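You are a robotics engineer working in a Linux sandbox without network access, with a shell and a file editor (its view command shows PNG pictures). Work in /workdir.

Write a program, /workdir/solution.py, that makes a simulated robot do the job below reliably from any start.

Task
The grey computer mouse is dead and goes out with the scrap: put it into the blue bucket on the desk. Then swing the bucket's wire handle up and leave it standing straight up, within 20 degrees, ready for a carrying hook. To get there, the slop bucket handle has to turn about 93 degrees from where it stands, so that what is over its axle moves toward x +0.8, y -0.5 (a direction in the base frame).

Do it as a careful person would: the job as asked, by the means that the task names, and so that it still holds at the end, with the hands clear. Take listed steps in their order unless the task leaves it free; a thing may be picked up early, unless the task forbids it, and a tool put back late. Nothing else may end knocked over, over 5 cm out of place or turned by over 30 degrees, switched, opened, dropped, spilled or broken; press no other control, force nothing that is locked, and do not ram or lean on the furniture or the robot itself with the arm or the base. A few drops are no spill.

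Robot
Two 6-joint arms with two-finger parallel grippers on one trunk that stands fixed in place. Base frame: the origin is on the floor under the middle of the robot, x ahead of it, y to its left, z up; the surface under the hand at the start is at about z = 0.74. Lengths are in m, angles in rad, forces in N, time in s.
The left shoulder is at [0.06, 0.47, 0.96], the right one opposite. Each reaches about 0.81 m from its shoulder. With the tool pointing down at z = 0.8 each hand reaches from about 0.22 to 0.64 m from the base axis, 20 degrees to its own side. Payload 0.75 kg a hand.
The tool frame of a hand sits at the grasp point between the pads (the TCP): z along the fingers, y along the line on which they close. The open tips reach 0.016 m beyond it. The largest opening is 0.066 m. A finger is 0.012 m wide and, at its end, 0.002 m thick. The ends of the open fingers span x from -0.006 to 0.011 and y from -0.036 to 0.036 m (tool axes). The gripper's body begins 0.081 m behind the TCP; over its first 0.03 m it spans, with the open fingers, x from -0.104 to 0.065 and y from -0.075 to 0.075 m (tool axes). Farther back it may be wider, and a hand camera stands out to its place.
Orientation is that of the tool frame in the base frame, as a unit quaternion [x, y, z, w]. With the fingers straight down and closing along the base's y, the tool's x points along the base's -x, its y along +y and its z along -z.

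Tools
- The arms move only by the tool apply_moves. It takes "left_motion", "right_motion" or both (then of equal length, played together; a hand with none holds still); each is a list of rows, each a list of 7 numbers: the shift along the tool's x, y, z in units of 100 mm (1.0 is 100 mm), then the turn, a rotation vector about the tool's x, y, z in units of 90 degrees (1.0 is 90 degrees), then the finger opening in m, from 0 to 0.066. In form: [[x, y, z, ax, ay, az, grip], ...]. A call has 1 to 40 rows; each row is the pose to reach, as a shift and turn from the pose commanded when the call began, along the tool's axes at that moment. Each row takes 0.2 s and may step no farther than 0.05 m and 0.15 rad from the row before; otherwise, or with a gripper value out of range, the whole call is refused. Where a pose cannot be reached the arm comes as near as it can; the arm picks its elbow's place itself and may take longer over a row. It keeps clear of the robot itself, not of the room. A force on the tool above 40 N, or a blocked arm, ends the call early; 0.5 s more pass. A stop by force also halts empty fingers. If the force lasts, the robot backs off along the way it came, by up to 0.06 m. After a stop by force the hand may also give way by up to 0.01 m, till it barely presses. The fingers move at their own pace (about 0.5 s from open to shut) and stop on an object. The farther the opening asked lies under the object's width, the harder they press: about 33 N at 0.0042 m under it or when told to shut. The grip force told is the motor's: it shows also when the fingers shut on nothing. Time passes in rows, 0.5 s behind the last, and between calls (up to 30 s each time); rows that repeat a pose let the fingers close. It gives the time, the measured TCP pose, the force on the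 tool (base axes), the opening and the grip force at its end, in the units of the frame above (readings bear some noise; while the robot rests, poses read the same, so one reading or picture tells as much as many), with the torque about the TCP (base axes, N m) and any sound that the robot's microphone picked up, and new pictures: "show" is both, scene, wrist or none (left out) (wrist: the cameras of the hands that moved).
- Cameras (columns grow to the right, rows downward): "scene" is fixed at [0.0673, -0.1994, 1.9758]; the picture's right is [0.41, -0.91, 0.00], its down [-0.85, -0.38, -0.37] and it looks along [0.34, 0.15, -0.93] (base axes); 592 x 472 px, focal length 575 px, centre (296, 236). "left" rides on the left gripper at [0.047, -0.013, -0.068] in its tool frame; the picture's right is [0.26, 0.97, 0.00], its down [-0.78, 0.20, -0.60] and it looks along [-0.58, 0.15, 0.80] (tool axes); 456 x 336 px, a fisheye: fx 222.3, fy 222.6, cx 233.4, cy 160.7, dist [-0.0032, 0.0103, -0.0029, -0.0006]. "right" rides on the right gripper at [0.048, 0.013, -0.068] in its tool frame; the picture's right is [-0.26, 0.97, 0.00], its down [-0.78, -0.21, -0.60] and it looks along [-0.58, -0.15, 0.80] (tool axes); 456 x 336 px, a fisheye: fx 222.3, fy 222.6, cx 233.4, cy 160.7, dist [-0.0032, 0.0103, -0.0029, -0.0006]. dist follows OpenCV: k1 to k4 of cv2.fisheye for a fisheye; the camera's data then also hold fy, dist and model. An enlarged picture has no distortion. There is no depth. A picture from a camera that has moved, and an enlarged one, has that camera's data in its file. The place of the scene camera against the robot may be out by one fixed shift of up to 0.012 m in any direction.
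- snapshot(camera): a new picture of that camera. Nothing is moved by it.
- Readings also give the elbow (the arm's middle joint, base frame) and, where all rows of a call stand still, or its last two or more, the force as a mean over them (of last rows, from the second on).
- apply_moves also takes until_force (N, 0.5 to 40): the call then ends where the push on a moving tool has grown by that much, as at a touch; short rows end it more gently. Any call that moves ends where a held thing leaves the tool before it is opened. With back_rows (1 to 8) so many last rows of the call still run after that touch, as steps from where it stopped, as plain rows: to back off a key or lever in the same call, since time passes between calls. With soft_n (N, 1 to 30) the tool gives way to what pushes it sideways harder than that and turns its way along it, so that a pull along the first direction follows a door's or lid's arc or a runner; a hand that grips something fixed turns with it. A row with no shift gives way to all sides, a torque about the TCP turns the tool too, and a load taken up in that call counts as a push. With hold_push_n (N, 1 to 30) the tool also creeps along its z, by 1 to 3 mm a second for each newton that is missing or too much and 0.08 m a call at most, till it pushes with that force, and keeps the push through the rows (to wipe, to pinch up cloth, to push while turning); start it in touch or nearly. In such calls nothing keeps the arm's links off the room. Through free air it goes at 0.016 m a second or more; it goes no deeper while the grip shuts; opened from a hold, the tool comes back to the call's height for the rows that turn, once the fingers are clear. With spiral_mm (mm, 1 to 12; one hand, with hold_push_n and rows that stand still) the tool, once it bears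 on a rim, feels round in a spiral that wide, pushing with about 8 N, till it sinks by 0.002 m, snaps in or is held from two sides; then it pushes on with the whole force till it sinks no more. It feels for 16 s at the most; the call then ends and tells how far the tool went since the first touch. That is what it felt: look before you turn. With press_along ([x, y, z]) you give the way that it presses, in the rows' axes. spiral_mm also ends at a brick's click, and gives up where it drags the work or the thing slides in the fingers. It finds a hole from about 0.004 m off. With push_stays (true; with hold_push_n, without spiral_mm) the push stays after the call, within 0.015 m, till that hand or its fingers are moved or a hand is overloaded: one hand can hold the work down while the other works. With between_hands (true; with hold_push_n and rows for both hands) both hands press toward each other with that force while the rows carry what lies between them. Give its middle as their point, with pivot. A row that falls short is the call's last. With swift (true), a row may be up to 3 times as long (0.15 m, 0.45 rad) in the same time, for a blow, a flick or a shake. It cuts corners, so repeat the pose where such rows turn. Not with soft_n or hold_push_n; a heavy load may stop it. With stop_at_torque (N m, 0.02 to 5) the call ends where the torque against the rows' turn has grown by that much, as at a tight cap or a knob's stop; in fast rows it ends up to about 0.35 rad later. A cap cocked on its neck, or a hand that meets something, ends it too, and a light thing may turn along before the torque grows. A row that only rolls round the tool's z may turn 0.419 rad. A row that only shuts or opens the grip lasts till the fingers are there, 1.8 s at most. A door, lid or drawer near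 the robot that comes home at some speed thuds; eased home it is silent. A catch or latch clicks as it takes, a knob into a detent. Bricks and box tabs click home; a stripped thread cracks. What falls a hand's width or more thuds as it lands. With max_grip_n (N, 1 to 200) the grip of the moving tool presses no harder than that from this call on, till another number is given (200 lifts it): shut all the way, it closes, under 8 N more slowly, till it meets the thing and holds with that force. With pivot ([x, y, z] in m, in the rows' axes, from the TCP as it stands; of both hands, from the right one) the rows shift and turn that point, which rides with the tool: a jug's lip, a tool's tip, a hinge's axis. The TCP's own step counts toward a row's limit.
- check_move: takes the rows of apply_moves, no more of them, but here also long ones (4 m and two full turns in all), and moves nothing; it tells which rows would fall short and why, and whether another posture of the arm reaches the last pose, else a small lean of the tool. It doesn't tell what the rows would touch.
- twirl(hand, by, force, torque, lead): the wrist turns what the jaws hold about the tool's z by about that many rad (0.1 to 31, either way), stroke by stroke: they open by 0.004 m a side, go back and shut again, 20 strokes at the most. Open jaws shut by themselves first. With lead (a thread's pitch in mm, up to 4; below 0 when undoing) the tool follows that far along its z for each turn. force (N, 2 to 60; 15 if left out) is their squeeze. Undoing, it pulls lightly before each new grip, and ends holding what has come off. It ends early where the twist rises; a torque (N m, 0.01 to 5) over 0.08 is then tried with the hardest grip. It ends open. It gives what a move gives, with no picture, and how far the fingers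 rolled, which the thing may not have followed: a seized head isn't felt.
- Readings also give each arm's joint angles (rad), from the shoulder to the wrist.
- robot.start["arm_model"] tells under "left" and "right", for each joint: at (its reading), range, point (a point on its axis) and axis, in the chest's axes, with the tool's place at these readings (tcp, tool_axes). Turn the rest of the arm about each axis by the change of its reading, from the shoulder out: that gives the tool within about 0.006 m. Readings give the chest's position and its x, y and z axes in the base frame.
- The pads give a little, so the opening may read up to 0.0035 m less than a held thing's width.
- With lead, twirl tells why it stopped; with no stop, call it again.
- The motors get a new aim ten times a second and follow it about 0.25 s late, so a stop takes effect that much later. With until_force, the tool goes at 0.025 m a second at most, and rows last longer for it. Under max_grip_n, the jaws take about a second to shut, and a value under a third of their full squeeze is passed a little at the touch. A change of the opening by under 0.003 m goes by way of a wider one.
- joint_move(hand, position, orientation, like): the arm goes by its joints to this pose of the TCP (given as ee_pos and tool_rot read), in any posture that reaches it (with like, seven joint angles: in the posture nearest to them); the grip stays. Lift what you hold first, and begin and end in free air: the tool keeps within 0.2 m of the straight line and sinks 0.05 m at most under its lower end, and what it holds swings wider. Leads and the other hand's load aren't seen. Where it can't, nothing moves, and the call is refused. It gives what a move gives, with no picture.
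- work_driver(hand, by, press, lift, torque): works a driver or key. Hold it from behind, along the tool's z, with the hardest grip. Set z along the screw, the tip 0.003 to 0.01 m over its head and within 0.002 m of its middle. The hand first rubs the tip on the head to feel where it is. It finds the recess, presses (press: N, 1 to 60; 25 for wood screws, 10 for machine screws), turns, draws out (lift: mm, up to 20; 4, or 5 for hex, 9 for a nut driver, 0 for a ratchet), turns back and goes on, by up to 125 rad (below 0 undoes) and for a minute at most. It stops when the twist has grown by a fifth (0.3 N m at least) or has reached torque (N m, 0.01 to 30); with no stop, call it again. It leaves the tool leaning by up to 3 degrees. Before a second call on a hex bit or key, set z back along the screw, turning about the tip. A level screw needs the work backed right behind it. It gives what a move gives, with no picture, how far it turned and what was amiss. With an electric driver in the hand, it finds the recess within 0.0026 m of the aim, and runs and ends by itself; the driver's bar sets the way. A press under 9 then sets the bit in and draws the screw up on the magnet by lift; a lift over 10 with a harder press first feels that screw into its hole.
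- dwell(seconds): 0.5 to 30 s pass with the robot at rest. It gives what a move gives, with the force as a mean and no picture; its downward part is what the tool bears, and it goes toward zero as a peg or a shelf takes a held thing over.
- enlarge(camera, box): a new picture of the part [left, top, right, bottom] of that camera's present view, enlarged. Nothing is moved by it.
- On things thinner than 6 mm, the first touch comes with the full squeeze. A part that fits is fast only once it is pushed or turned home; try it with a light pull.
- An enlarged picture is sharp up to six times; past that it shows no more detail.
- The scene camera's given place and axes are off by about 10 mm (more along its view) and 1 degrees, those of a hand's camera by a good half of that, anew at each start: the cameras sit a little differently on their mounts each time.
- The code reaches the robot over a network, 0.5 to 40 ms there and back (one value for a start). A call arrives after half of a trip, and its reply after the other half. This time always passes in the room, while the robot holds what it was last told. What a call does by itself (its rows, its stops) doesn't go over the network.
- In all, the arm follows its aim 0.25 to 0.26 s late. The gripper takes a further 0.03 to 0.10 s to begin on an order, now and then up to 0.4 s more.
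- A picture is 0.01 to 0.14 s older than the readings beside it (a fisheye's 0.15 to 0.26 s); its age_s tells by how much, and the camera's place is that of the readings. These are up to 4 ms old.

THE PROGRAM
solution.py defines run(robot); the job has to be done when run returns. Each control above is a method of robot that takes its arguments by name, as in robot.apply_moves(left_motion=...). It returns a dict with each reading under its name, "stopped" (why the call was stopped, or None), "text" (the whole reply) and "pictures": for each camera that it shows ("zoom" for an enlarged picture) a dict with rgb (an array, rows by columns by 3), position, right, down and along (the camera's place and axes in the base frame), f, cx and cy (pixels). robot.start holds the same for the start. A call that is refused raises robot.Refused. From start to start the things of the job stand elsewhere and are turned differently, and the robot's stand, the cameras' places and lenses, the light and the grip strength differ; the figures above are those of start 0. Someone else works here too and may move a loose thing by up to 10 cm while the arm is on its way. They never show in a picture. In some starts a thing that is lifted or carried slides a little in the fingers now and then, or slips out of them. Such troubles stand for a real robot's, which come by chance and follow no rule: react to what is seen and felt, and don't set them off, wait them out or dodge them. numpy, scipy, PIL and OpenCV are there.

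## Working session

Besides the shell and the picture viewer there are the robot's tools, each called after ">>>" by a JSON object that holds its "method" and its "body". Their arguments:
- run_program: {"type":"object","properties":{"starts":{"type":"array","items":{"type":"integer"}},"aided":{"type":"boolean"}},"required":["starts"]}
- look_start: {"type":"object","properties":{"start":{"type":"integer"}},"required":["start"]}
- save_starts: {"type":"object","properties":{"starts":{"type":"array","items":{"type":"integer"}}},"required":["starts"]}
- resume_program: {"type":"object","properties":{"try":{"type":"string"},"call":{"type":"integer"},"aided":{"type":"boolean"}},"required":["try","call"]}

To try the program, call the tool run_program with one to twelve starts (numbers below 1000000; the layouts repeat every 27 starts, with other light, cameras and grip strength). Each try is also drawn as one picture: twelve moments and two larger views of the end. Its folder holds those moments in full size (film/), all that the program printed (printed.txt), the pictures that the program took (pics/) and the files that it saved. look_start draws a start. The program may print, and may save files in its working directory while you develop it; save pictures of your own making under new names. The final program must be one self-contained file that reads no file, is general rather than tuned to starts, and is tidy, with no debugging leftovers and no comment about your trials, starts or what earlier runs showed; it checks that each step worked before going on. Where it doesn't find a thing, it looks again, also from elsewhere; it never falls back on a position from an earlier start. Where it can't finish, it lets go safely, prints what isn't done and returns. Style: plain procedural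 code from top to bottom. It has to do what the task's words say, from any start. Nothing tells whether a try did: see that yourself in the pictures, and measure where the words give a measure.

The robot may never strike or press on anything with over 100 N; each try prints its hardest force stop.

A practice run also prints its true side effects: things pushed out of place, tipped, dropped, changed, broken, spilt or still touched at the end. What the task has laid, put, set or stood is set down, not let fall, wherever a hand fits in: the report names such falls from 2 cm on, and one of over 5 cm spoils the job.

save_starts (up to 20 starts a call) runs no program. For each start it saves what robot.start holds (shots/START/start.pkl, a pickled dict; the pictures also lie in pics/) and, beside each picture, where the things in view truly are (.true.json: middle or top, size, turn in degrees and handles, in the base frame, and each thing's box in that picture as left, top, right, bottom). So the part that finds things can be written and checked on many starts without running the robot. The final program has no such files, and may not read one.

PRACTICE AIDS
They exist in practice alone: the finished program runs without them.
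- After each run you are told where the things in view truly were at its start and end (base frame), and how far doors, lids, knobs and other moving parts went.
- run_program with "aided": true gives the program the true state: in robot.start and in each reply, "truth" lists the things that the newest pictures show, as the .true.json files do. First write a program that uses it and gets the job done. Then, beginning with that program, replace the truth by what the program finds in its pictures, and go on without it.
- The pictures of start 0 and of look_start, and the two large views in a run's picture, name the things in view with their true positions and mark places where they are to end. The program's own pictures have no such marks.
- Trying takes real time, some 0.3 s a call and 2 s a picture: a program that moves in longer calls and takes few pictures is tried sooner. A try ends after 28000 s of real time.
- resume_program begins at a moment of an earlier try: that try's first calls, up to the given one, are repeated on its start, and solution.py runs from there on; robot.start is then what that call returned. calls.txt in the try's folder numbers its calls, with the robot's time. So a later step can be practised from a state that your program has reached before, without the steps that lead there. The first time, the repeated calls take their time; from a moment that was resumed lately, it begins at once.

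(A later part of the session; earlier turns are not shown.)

```bash
cd /workdir && sed -n 1,520p solution.py
```

```text
"""Put the grey mouse into the blue bucket, then stand the bucket's handle upright.

Desk, bucket, handle and mouse are found by fitting their outlines to the pictures. Each fit also corrects what is
believed about the cameras and the arms' joints, so the hands can be guided to within a few millimetres. The mouse
is wider than the fingers open, so it is pinched by its buttons; if need be, one arm first lays it down within the
other's reach. The handle is scooped up with a fingertip and pushed along its arc between the open fingers.
"""

from itertools import product

import cv2
import numpy as np
from scipy.spatial import ConvexHull
from scipy.spatial.transform import Rotation

UP = np.array([0.0, 0.0, 1.0])
OPEN = 0.066
HANDS = ("left", "right")


class Unfinished(Exception):
    """A step could not be done."""


# ---------------------------------------------------------------- geometry

def unit(v):
    v = np.asarray(v, float)
    return v / (np.linalg.norm(v, axis=-1, keepdims=True) + 1e-12)


def bearing(direction):
    return np.arctan2(direction[..., 1], direction[..., 0])


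def heading(angle):
    """The level direction(s) of these bearings."""
    return np.stack([np.cos(angle), np.sin(angle), np.zeros_like(angle, float)], -1)


def turn(axis, angle):
    """Rotation matrices about x, y or z (axis 0, 1 or 2)."""
    i, j = (axis + 1) % 3, (axis + 2) % 3
    m = np.zeros(np.shape(angle) + (3, 3))
    m[..., axis, axis] = 1
    m[..., i, i] = m[..., j, j] = np.cos(angle)
    m[..., j, i] = np.sin(angle)
    m[..., i, j] = -m[..., j, i]
    return m


def spin(vector):
    return Rotation.from_rotvec(vector).as_matrix()


def rotvec(matrix):
    return Rotation.from_matrix(matrix).as_rotvec()


def tool_axes(along, closing):
    """The tool's axes for fingers that point `along` and close as nearly along `closing` as they can."""
    z = unit(along)
    y = unit(closing - z * np.sum(z * closing, -1, keepdims=True))
    return np.stack([np.cross(y, z), y, np.broadcast_to(z, y.shape)], -1)


# ---------------------------------------------------------------- kinematics

SHOULDER = {"left": np.array([0.06, 0.47, 0.96]), "right": np.array([0.06, -0.47, 0.96])}
JOINT_SIGN = {"left": np.array([-1, 1, 1, -1, 1, -1]), "right": np.ones(6)}
JOINT_LOW = np.array([-3.054, -1.815, 0.3, -3.054, 0.1, -3.054])    # elbow and wrist are kept from stretching straight
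JOINT_HIGH = np.array([3.054, 1.221, 3.106, 3.054, 2.199, 3.054])
FRICTION = np.array([0.003, 0.003, 0.006, 0.004, 0.004, 0.005])    # how far each moving joint trails its command
UPPER_ARM = np.array([0.05955, 0.0, 0.3])
FOREARM = 0.3
HAND = 0.19974
TOOL_IN_WRIST = turn(1, np.pi / 2)


def links(hand, q):
    """Origin and axes of upper arm, forearm, lower forearm, wrist and tool at the postures q."""
    upper = turn(2, q[..., 0]) @ turn(1, q[..., 1])
    fore = upper @ turn(1, q[..., 2] - np.pi / 2)
    lower = fore @ turn(0, q[..., 3])
    wrist = lower @ turn(1, q[..., 4])
    tool = wrist @ turn(0, q[..., 5]) @ TOOL_IN_WRIST
    elbow = SHOULDER[hand] + upper @ UPPER_ARM
    centre = elbow + fore[..., 0] * FOREARM
    return [(np.broadcast_to(SHOULDER[hand], elbow.shape), upper), (elbow, fore), (centre, lower),
            (centre, wrist), (centre + tool[..., 2] * HAND, tool)]


def tool_pose(hand, q):
    return links(hand, q)[-1]


def posture(hand, position, axes):
    """Joint angles (elbow up, wrist bent) for tool poses; NaN where a pose is out of reach."""
    w = position - axes[..., 2] * HAND - SHOULDER[hand]
    a, d = np.linalg.norm(UPPER_ARM), np.linalg.norm(w, axis=-1)
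    rise = np.arctan2(w[..., 2], np.hypot(w[..., 0], w[..., 1]))
    at_shoulder = np.arccos(np.clip((a * a + d * d - FOREARM ** 2) / (2 * a * d), -1, 1))
    dip = np.arccos(np.clip((FOREARM ** 2 + d * d - a * a) / (2 * FOREARM * d), -1, 1)) - rise
    waist = bearing(w)
    shoulder = np.arctan2(UPPER_ARM[2], UPPER_ARM[0]) - rise - at_shoulder
    m = np.swapaxes(turn(2, waist) @ turn(1, dip), -1, -2) @ axes @ TOOL_IN_WRIST.T
    q = np.stack([waist, shoulder, dip - shoulder + np.pi / 2, np.arctan2(m[..., 1, 0], -m[..., 2, 0]),
                  np.arccos(np.clip(m[..., 0, 0], -1, 1)), np.arctan2(m[..., 0, 1], m[..., 0, 2])], -1)
    return np.where((d < a + FOREARM)[..., None], q, np.nan)


def joint_room(q):
    """How far (rad) the postures are from the nearest joint limit."""
    return np.nan_to_num(np.minimum(q - JOINT_LOW, JOINT_HIGH - q).min(-1), nan=-1.0)


def straight(hand, q, position, axes):
    """Postures that take the tool from posture q along a straight line to a pose."""
    p0, r0 = tool_pose(hand, q)
    twist = rotvec(axes @ r0.T)
    n = int(max(np.linalg.norm(position - p0) / 0.01, np.linalg.norm(twist) / 0.05)) + 1
    t = np.arange(1, n + 1)[:, None] / n
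    return posture(hand, p0 + t * (position - p0), spin(t * twist) @ r0)


# ---------------------------------------------------------------- shapes of the room and the robot

DESK_TOP = 0.74
BEAM_FRONT, BEAM_TOP = 0.19, 0.835    # the beam that the arms stand on
RISER_FRONT = 0.597
# Furniture, measured from the desk's own origin, which is found in the scene picture: x, y and z ranges.
FURNITURE = np.array([
    [[RISER_FRONT, 1.2], [-0.75, 0.75], [0.815, 0.842]],
    [[0.66, 1.2], [-0.7, 0.11], [0.0, 0.87]],        # monitor foot
    [[0.65, 0.8], [0.4, 0.56], [0.0, 0.95]],         # mug
    [[0.57, 1.2], [-0.75, 0.75], [1.3, 2.0]],        # overhead shelf
    [[0.5, 0.7], [-0.65, -0.35], [1.42, 1.48]],      # scanner flap
    [[0.345, 0.56], [0.385, 0.635], [0.0, 0.85]],    # computer
    [[0.19, 0.31], [0.385, 0.435], [0.0, 0.78]],     # card rack
    [[0.36, 1.0], [0.68, 1.0], [0.0, 1.05]],         # side frames
    [[0.36, 1.0], [-1.2, -0.68], [0.0, 1.05]],
    [[0.53, 1.0], [0.68, 1.0], [0.0, 2.0]],
    [[0.53, 1.0], [-1.0, -0.68], [0.0, 2.0]],
    [[0.47, 0.57], [-0.77, -0.6], [1.02, 1.23]],     # headphones
    [[0.335, 0.43], [-0.75, -0.64], [1.29, 1.37]],   # microphone
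    [[0.36, 0.6], [-0.95, -0.72], [1.28, 1.7]],      # its mount and boom
])
SHELF_FRONT, SHELF_TOP = 0.6, 1.34
MONITOR_CENTRE, MONITOR_RADIUS, MONITOR_HALF = np.array([0.064, -0.232]), 0.72, 0.48
CUT_OUT = np.array([[0.298, 0.14], [0.291, 0.18], [0.275, 0.21], [0.25, 0.243], [0.21, 0.272], [0.19, 0.295]])

BUCKET_FLOOR, BUCKET_TOP, AXLE_HEIGHT = 0.747, 1.005, 0.985
FOOT_RADIUS, MOUTH_RADIUS, RIM_RADIUS, SPOUT_RADIUS = 0.102, 0.134, 0.139, 0.1485
WIRE_RADIUS, WIRE_THICK, GRIP_HALF, GRIP_THICK = 0.146, 0.002, 0.044, 0.0095
LYING, STANDING = np.radians([-3, 183]), np.radians([82, 86, 90, 94, 98])    # the lifts at which the handle can rest

PINCH = np.array([0.041, 0.0, 0.022])     # where the pads meet the mouse's button block, in the mouse's axes
PAD = 0.003                               # how far beyond the TCP the pads take it
MOUSE_BALLS = np.array([[x, y, 0.018, 0.018] for x, y in
                        [(-0.042, 0.0), (-0.02, -0.022), (-0.02, 0.013), (0.01, -0.018), (0.01, 0.013), (0.042, 0.0)]])
LINK_BALLS = [
    np.array([[0, 0, z, 0.04] for z in (0.12, 0.18, 0.24, 0.3)] + [[0.06, 0, 0.3, 0.045]]),
    np.array([[0.04, 0, 0, 0.034], [0.075, 0, 0, 0.03]] + [[x, 0, 0, 0.021] for x in (0.1, 0.125, 0.15, 0.175)]),
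    np.array([[x, y, 0, 0.026] for x in (-0.095, -0.07, -0.045) for y in (-0.01, 0.01)]),
    np.array([[x, 0, 0, 0.034] for x in (-0.005, 0.025, 0.055)]),
    np.array([[0, 0, -0.12, 0.03], [-0.045, 0, -0.12, 0.018]]
             + [[0, y, -0.093, 0.022] for y in (-0.06, -0.03, 0, 0.03, 0.06)]
             + [[x, y, z, r] for x, z, r in ((0.053, -0.077, 0.015), (-0.09, -0.103, 0.021), (-0.07, -0.112, 0.021))
                for y in (-0.01, 0.01)]),
]
FINGER_BALLS = np.array([[-0.002, 0.009, -0.028, 0.013], [-0.015, 0.012, -0.055, 0.017], [0.006, 0.012, -0.055, 0.017],
                         [0.002, 0.002, 0.011, 0.005], [0.0, 0.005, -0.006, 0.009]])
LINK_ENDS = np.cumsum([len(balls) for balls in LINK_BALLS])


def arm_balls(hand, q, opening=OPEN, load=None):
    """Centres and radii of balls that fill the arm, its fingers and a held mouse at the postures q."""
    finger = FINGER_BALLS + [0, opening / 2, 0, 0]
    on_tool = [LINK_BALLS[4], finger, finger * [1, -1, 1, 1]]
    if load is not None:
        on_tool.append(np.column_stack([load[0] + MOUSE_BALLS[:, :3] @ load[1].T, MOUSE_BALLS[:, 3]]))
    balls = LINK_BALLS[:4] + [np.vstack(on_tool)]
    centres = [p[..., None, :] + b[:, :3] @ np.swapaxes(r, -1, -2) for (p, r), b in zip(links(hand, q), balls)]
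    return np.concatenate(centres, -2), np.concatenate(balls)[:, 3]


# ---------------------------------------------------------------- how things look

def solid(points, shade, against=0):
    """A convex part. `against` is 1 if it is lighter than any background, -1 if darker, else 0."""
    hull = ConvexHull(points)
    edges = [(i, j, *np.delete(corners, k)) for i, corners in enumerate(hull.simplices)
             for k, j in enumerate(hull.neighbors[i]) if i < j]
    edges = np.array(edges)
    return {"faces": np.unique(hull.equations.round(5), axis=0), "sides": hull.equations[edges[:, :2]],
            "ends": hull.points[edges[:, 2:]], "middle": hull.points.mean(0), "shade": shade, "against": against}


def ring(a, b, z, count=24, centre=(0.0, 0.0)):
    return heading(np.arange(count) * 2 * np.pi / count) * [a, b, 0] + [*centre, z]


def dome(centre, a, b, c):
    return np.vstack([ring(a * np.cos(t), b * np.cos(t), centre[2] + c * np.sin(t), 20, centre[:2])
                      for t in np.linspace(0, 1.4, 6)])


def prism(profile, y0, y1):
    return np.array([[x, y, z] for x, z in profile for y in (y0, y1)])


def strokes(corners, z):
    corners = np.column_stack([corners, np.full(len(corners), z)])
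    return np.stack([corners[:-1], corners[1:]], 1)


BUTTON = [(0.002, 0.0305), (-0.0012, 0.0363), (0.02, 0.0348), (0.028, 0.0327), (0.0555, 0.019), (0.057, 0.0155), (0.0535, 0.0142)]
MOUSE_PARTS = [
    solid(np.vstack([ring(0.0582, 0.0313, z, 20, (-0.003, 0.0)) for z in (0.001, 0.0055)]), 0),
    solid(dome((-0.003, 0.0, 0.0057), 0.057, 0.03, 0.031), 2),
    solid(dome((-0.0117, -0.0153, 0.0025), 0.037, 0.024, 0.0215), 1),
    solid(prism(BUTTON, 0.0036, 0.0205), 3),
    solid(prism(BUTTON, -0.0036, -0.0205), 3),
    solid(prism(ring(0.006, 0.006, 0, 10, (0.0265, 0.0298))[:, :2], -0.0032, 0.0032), 0, -1),
]
MOUSE_SKIN = np.unique(np.vstack([part["ends"][:, 0] for part in MOUSE_PARTS]), axis=0)
BUCKET_PARTS = [
    solid(np.vstack([ring(FOOT_RADIUS, FOOT_RADIUS, DESK_TOP, 36), ring(MOUTH_RADIUS, MOUTH_RADIUS, BUCKET_TOP - 0.006, 36)]), 1, 1),
    solid(np.vstack([np.vstack([ring(RIM_RADIUS, RIM_RADIUS, z, 48), ring(0.045, 0.045, z, 24, (0.045 - SPOUT_RADIUS, 0))])
                     for z in (BUCKET_TOP - 0.01, BUCKET_TOP - 0.002)]), 1, 1),
]
GRIP_PARTS = [solid(prism(ring(GRIP_THICK, GRIP_THICK, 0, 12, (WIRE_RADIUS, 0))[:, :2], -GRIP_HALF, GRIP_HALF), 1, 1)]
WIRE = strokes(WIRE_RADIUS * heading(np.linspace(-1.5, 1.5, 41))[:, :2], 0.0)
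FINGER_TIP = np.array([[x, y, z] for x, z in ((0.008, 0.0138), (-0.003, 0.0166)) for y in (-0.0004, 0.0002)]
                      + [[x, y, -0.033] for x in (0.0188, -0.0147) for y in (0.002, 0.018)])
FINGER_ROOT = np.array([[x, y, z] for x, z in ((0.019, -0.03), (-0.014, -0.03), (0.026, -0.05), (0.022, -0.075), (-0.034, -0.075))
                        for y in (0.002, 0.026)])
DESK_LINES = np.vstack([
    strokes(np.vstack([CUT_OUT[::-1] * [1, -1], CUT_OUT]), DESK_TOP),
    strokes([(0.77, -0.063), (0.684, 0.098), (0.665, 0.091), (0.798, -0.231), (0.665, -0.555), (0.684, -0.561), (0.77, -0.401)], 0.845),
    strokes(ring(0.032, 0.032, 0, 16, (0.238, -0.62))[:, :2], DESK_TOP),
    *[strokes(np.array([(0.172, 0.64), (0.188, 0.678), (0.23, 0.695), (0.55, 0.695)]) * [1, side], DESK_TOP) for side in (1, -1)],
    strokes([(0.19, 0.39), (0.307, 0.39), (0.307, 0.432), (0.19, 0.432)], 0.748),
])
# The size (m) of the details by which each thing is told.
GRAIN = {"mouse": 0.002, "bucket": 0.005, "handle": 0.003, "desk": 0.006, "left": 0.0008, "right": 0.0008}
# A thing that shows less of its outline than this counts for less.
IN_VIEW = {"mouse": 0.7, "bucket": 0.5, "handle": 0.5, "desk": 0.5, "left": 0.5, "right": 0.5}


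def finger_parts(points, width):
    return [solid((points + [0, width / 2, 0]) * [1, side, 1], 0) for side in (1, -1)]


def parts_of(world, thing):
    if thing in HANDS:
        return finger_parts(FINGER_TIP, world[thing]["width"])
    return MOUSE_PARTS if thing == "mouse" else BUCKET_PARTS


def crossing(part, points, eye, margin=0.0):
    """Where the lines from the points (0) to the eye (1) enter and leave a part; NaN if they miss it."""
    normals, offsets = part["faces"][:, :3], part["faces"][:, 3] - margin
    rate = (eye - points) @ normals.T + 1e-12
    at = -(points @ normals.T + offsets) / rate
    enter, leave = np.where(rate < 0, at, -np.inf).max(1), np.where(rate > 0, at, np.inf).min(1)
    return np.where(enter < leave, [enter, leave], np.nan)


def past_bucket(points, eye):
    """Which points, given in the bucket's frame, are neither hidden by it nor in line with its rim."""
    enter = np.array([crossing(part, points, eye)[0] for part in BUCKET_PARTS])
    level = points + (eye - points) * (BUCKET_TOP - 0.003 - points[:, 2:]) / (eye[2] - points[:, 2:] + 1e-9)
    off_rim = np.hypot(level[:, 0], level[:, 1]) - MOUTH_RADIUS
    inside = (np.hypot(points[:, 0], points[:, 1]) < FOOT_RADIUS) & (points[:, 2] < AXLE_HEIGHT)
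    return np.where(inside, off_rim < 0, ~np.any((enter > 0) & (enter < 1), 0)) & (np.abs(off_rim) > 0.007)


def dotted(ends, spacing):
    """Points at even spacing on these strokes, and the strokes' directions there."""
    along = ends[:, 1] - ends[:, 0]
    run = np.r_[0, np.cumsum(np.linalg.norm(along, axis=1))]
    marks = np.arange(spacing / 2, run[-1], spacing)
    k = np.searchsorted(run, marks) - 1
    return ends[k, 0] + unit(along[k]) * (marks - run[k])[:, None], unit(along[k])


def silhouette(parts, eye, spacing):
    """Rows of point, direction and contrast (1: lighter inside, -1: darker, 0: either) on the parts' visible outlines."""
    rows = []
    for part in parts:
        facing = part["sides"] @ np.r_[eye, 1] > 0
        points, along = dotted(part["ends"][facing[:, 0] != facing[:, 1]], spacing)
        along *= np.sign(np.sum(np.cross(along, points - eye) * (points - part["middle"]), 1))[:, None]
        contrast, depth, shown = np.full(len(points), part["against"]), np.full(len(points), -np.inf), np.ones(len(points), bool)
        for other in parts:
            if other is not part:
                leave = crossing(other, points, eye)[1]
                nearer = leave > depth
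                depth[nearer], contrast[nearer] = leave[nearer], np.sign(part["shade"] - other["shade"])
                shown[nearer] = part["shade"] != other["shade"]
        rows.append(np.column_stack([points, along, contrast])[shown & (depth < 0)])
    return np.vstack(rows)


def handle_outline(eye, spacing):
    """The same for grip and wire; what is close to the eye gets up to four times as many rows."""
    points, along = dotted(WIRE[np.abs(WIRE[:, :, 1]).min(1) > GRIP_HALF], spacing / 2)
    shown = ~(crossing(GRIP_PARTS[0], points, eye, WIRE_THICK)[1] > 0)
    points, along = points[shown], along[shown]
    aside = WIRE_THICK * unit(np.cross(along, points - eye))
    rows = np.vstack([np.column_stack([points + side * aside, side * along, np.zeros(len(points))]) for side in (1, -1)]
                     + [silhouette(GRIP_PARTS, eye, spacing / 4)])
    run = np.cumsum(np.clip(0.07 / np.linalg.norm(rows[:, :3] - eye, axis=1), 0.25, 1.0))
    return rows[np.diff(run // 1, prepend=0) > 0]


# ---------------------------------------------------------------- what is believed, and how surely

# The unknowns, with how far off each may be at first. An arm's joints are off by a steady part and by
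# a part ("play") that changes with the posture; cameras by a shift and a turn in their own axes.
DOUBT = {
    "desk": [0.1, 0.3],
    "bucket": [0.3, 0.3, 0.01],
    "handle": [0.02],
    "mouse": [0.3, 0.3, 0.0015, 3.0, 0.015, 0.015],
    "scene camera": [0.008, 0.008, 0.014, 0.011, 0.011, 0.011],
    **{hand + part: doubt for hand in HANDS for part, doubt in (
        ("", [0.014, 0.022, 0.03, 0.045, 0.05, 0.05]),
        (" play", [0.004, 0.005, 0.007, 0.008, 0.008, 0.008]),
        (" camera", [0.004, 0.004, 0.007, 0.008, 0.008, 0.008]))},
}
ENDS = np.cumsum([len(doubt) for doubt in DOUBT.values()])
SLOT = {name: slice(end - len(doubt), end) for (name, doubt), end in zip(DOUBT.items(), ENDS)}


def chain(a, b):
    """The pose b, given in the frame a."""
    return a[0] + (a[1] @ b[0][..., None])[..., 0], a[1] @ b[1]


def inverse(a):
    return -a[1].T @ a[0], a[1].T


def camera_pose(picture):
    return np.array(picture["position"]), Rotation.from_matrix(
        np.column_stack([picture[k] for k in ("right", "down", "along")])).as_matrix()


def frame(world, name, state=None):
    """Origin and axes of a thing, a hand or a camera, by the believed state or by other states."""
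    state = world["state"] if state is None else state
    v = state[..., SLOT[name]]
    if name in HANDS:
        return tool_pose(name, world[name]["read"] + v + state[..., SLOT[name + " play"]])
    if name.endswith("camera"):
        mounted = chain(world[name], (v[..., :3], spin(v[..., 3:])))
        return mounted if name == "scene camera" else chain(frame(world, name.split()[0], state), mounted)
    if name == "mouse":
        axes = turn(2, v[..., 3]) @ turn(0, v[..., 4]) @ turn(1, v[..., 5])
        pose = v[..., :3] - axes @ PINCH, axes
        return chain(frame(world, world["holder"], state), pose) if world["holder"] else pose
    if name == "handle":
        return chain(frame(world, "bucket", state), (AXLE_HEIGHT * UP, turn(1, -v[..., 0])))
    return v[..., :2] @ np.eye(2, 3), turn(2, v[..., 2] if name == "bucket" else 0 * v[..., 0])


def other_hand(hand):
    return HANDS[hand == "left"]


def joint_error(world, hand):
    return world["state"][SLOT[hand]] + world["state"][SLOT[hand + " play"]]


def joints(world, hand):
    """The angles at which an arm's joints are believed to stand."""
    return world[hand]["read"] + joint_error(world, hand)


def load_of(world, hand):
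    """The mouse's pose in the tool frame, if that hand holds it."""
    return chain(inverse(frame(world, hand)), frame(world, "mouse")) if world["holder"] == hand else None


def loosened(cover, name, doubt):
    """The covariance with more doubt about one of the unknowns."""
    cover = cover.copy()
    cover[SLOT[name], SLOT[name]] += np.diag(np.square(doubt))
    return cover


def assume(world, name, values, doubt):
    """Begin anew with one of the unknowns."""
    world["state"][SLOT[name]] = values
    world["cover"][SLOT[name], :] = world["cover"][:, SLOT[name]] = 0
    world["cover"] = loosened(world["cover"], name, doubt)


def pixels(picture, eye, points):
    x, y, z = np.moveaxis((points - eye[0][..., None, :]) @ eye[1], -1, 0)
    if picture.get("model") == "fisheye":
        off = np.hypot(x, y) + 1e-9
        angle = np.arctan2(off, z)
        scale = angle * np.polyval([*picture["dist"][::-1], 1], np.minimum(angle, 1.5) ** 2) / off
    else:
        scale = 1 / np.maximum(z, 1e-3)
    return np.stack([picture["cx"] + picture["f"] * scale * x, picture["cy"] + picture.get("fy", picture["f"]) * scale * y], -1)


def sighted(world, picture, thing, points, state):
    """The pixels of points that are given in a thing's own frame."""
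    origin, axes = frame(world, thing, state)
    eye = frame(world, picture["camera"] + " camera", state)
    return pixels(picture, eye, origin[..., None, :] + points @ np.swapaxes(axes, -1, -2))


def outline(world, picture, thing, state):
    """The edges that a thing would show: their points, pixels, outward normals and contrasts, and pixels per metre."""
    camera = picture["camera"]
    eye, (origin, axes) = frame(world, camera + " camera", state), frame(world, thing, state)
    spacing = 1.5 * GRAIN[thing]
    if thing == "desk":
        rows = np.pad(np.hstack(dotted(DESK_LINES, spacing)), ((0, 0), (0, 1)))
    elif thing == "handle":
        rows = handle_outline((eye[0] - origin) @ axes, spacing)
    else:
        rows = silhouette(parts_of(world, thing), (eye[0] - origin) @ axes, spacing)
    points = origin + rows[:, :3] @ axes.T
    at = pixels(picture, eye, points)
    normals = unit(pixels(picture, eye, points + 1e-4 * rows[:, 3:6] @ axes.T) - at)[:, ::-1] * [1, -1]
    height, width = picture["clear"].shape
    shown = picture["clear"][np.clip(at[:, 1], 0, height - 1).astype(int), np.clip(at[:, 0], 0, width - 1).astype(int)]
    if thing in HANDS:
        shown = rows[:, 2] > FINGER_ROOT[:, 2].max()
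    elif thing != "bucket":
        centre, turned = frame(world, "bucket", state)
        shown &= past_bucket((points - centre) @ turned, (eye[0] - centre) @ turned)
    return {"thing": thing, "points": rows[shown, :3], "at": at[shown], "normals": normals[shown], "contrast": rows[shown, 6],
            "scale": picture["f"] / np.linalg.norm(np.vstack([points, origin]).mean(0) - eye[0]), "whole": len(rows)}


def settle(world, picture, marks, state, cover):
    """The state that best fits both the belief and the edges found, its covariance, and what misfit is left."""
    trust = np.linalg.inv(cover)
    for _ in range(3):
        trials = state + 1e-5 * np.eye(len(state) + 1, len(state))
        misfit = np.hstack([np.sum((sighted(world, picture, m["thing"], m["points"], trials) - m["found"]) * m["normals"], -1) / m["blur"]
                            for m in marks])
        slope, misfit = (misfit[:-1] - misfit[-1]) / 1e-5, misfit[-1]
        share = np.hstack([m["weight"] * min(1.0, 12 / (m["weight"].sum() + 1)) for m in marks])
        weight = share / (1 + misfit ** 2)
        sharpness = trust + (slope * weight) @ slope.T
        state = state - np.linalg.solve(sharpness, trust @ (state - world["state"]) + slope @ (weight * misfit))
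    change = state - world["state"]
    return state, np.linalg.inv(sharpness), change @ trust @ change + share @ np.log1p(misfit ** 2)


# ---------------------------------------------------------------- finding things in pictures

def prepared(world, camera, picture):
    """A picture with a mask of what the robot itself does not hide."""
    picture = dict(picture, camera=camera)
    eye = frame(world, camera + " camera")
    clear = np.zeros(picture["rgb"].shape[:2], np.uint8)
    clear[3:-3, 3:-3] = 1
    for hand in HANDS:
        if hand == camera:
            for part in finger_parts(FINGER_TIP, world[hand]["width"]) + finger_parts(FINGER_ROOT, world[hand]["width"]):
                rim = cv2.convexHull(sighted(world, picture, hand, dotted(part["ends"], 0.002)[0], None).astype(np.int32))
                cv2.polylines(cv2.fillConvexPoly(clear, rim, 0), [rim], True, 0, 7)
        else:
            for centre, radius in zip(*arm_balls(hand, joints(world, hand))):
                if (centre - eye[0]) @ eye[1][:, 2] > 0.05:
                    u, v = pixels(picture, eye, centre[None])[0]
                    cv2.circle(clear, (int(u), int(v)), int(picture["f"] * (radius + 0.012) / np.linalg.norm(centre - eye[0])), 0, -1)
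    if camera == "scene":
        shelf = SHELF_FRONT + frame(world, "desk")[0][0]
        for slab in (grid([shelf, shelf + 0.4], [-0.8, 1.0], [SHELF_TOP]), grid([-0.1, BEAM_FRONT], [-0.6, 0.6], [BEAM_TOP])):
            cv2.fillConvexPoly(clear, cv2.convexHull(pixels(picture, eye, slab).astype(np.int32)), 0)
    else:
        clear &= cv2.circle(np.zeros_like(clear), (int(picture["cx"]), int(picture["cy"])), int(1.04 * picture["f"]), 1, -1)
    picture["clear"] = clear > 0
    return picture


def slopes(picture, thing, blur):
    """The picture's gradient, in units of the least that counts as an edge: of blueness for the bucket, else of brightness."""
    rgb = cv2.GaussianBlur(picture["rgb"].astype(np.float32), (0, 0), blur)
    grey = rgb.mean(2)
    patch = (int(8 * blur) | 1,) * 2
    light = cv2.blur(grey, patch)
    tone, gain = grey, float(blur) / 0.012 / np.minimum(light + 20, 235 - 0.6 * light)    # highlights lose contrast
    if thing == "bucket":
        blue = (rgb[..., 2] - rgb[..., 0]) / (rgb[..., 2] + 15)
        cast = np.median(blue[np.abs(blue) < 0.25])
        tone = rgb[..., 2] * (1 - cast) - rgb[..., 0]
        gain *= 0.4 * np.clip((0.22 + cast - cv2.erode(blue, np.ones(patch))) / 0.08, 0, 1)
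    return np.dstack(np.gradient(tone)[::-1]) * gain[..., None]


def seek(world, picture, thing, states, reach):
    """Shift a thing's outline over the picture, by up to `reach` (m), for each of these states: (score, state, edges), best first."""
    drawn = [(state, outline(world, picture, thing, state)) for state in states]
    cell = max(GRAIN[thing] * drawn[0][1]["scale"], 1.0)
    g = slopes(picture, thing, max(0.7, 0.35 * cell))
    size = np.linalg.norm(g, axis=2)
    u, v = np.moveaxis(g / (size[..., None] + 1e-6), -1, 0)
    field = np.dstack([u, v, u * u - v * v, 2 * u * v]) * (size ** 2 / (size ** 2 + 1))[..., None]
    field = cv2.GaussianBlur(cv2.resize(field, None, fx=1 / cell, fy=1 / cell, interpolation=cv2.INTER_AREA), (0, 0), 0.7)
    span = int(reach * drawn[0][1]["scale"] / cell)
    finds = []
    for state, edges in drawn:
        if len(edges["at"]) < 12:
            continue
        cells = np.round((edges["at"] + 0.5) / cell - 0.5).astype(int)
        corner, (u, v), sign = cells.min(0), edges["normals"].T, edges["contrast"]
        stamp = np.zeros((*(cells.max(0) - corner + 1)[::-1], 4), np.float32)
        even = 1 - 0.4 * np.abs(sign)
```

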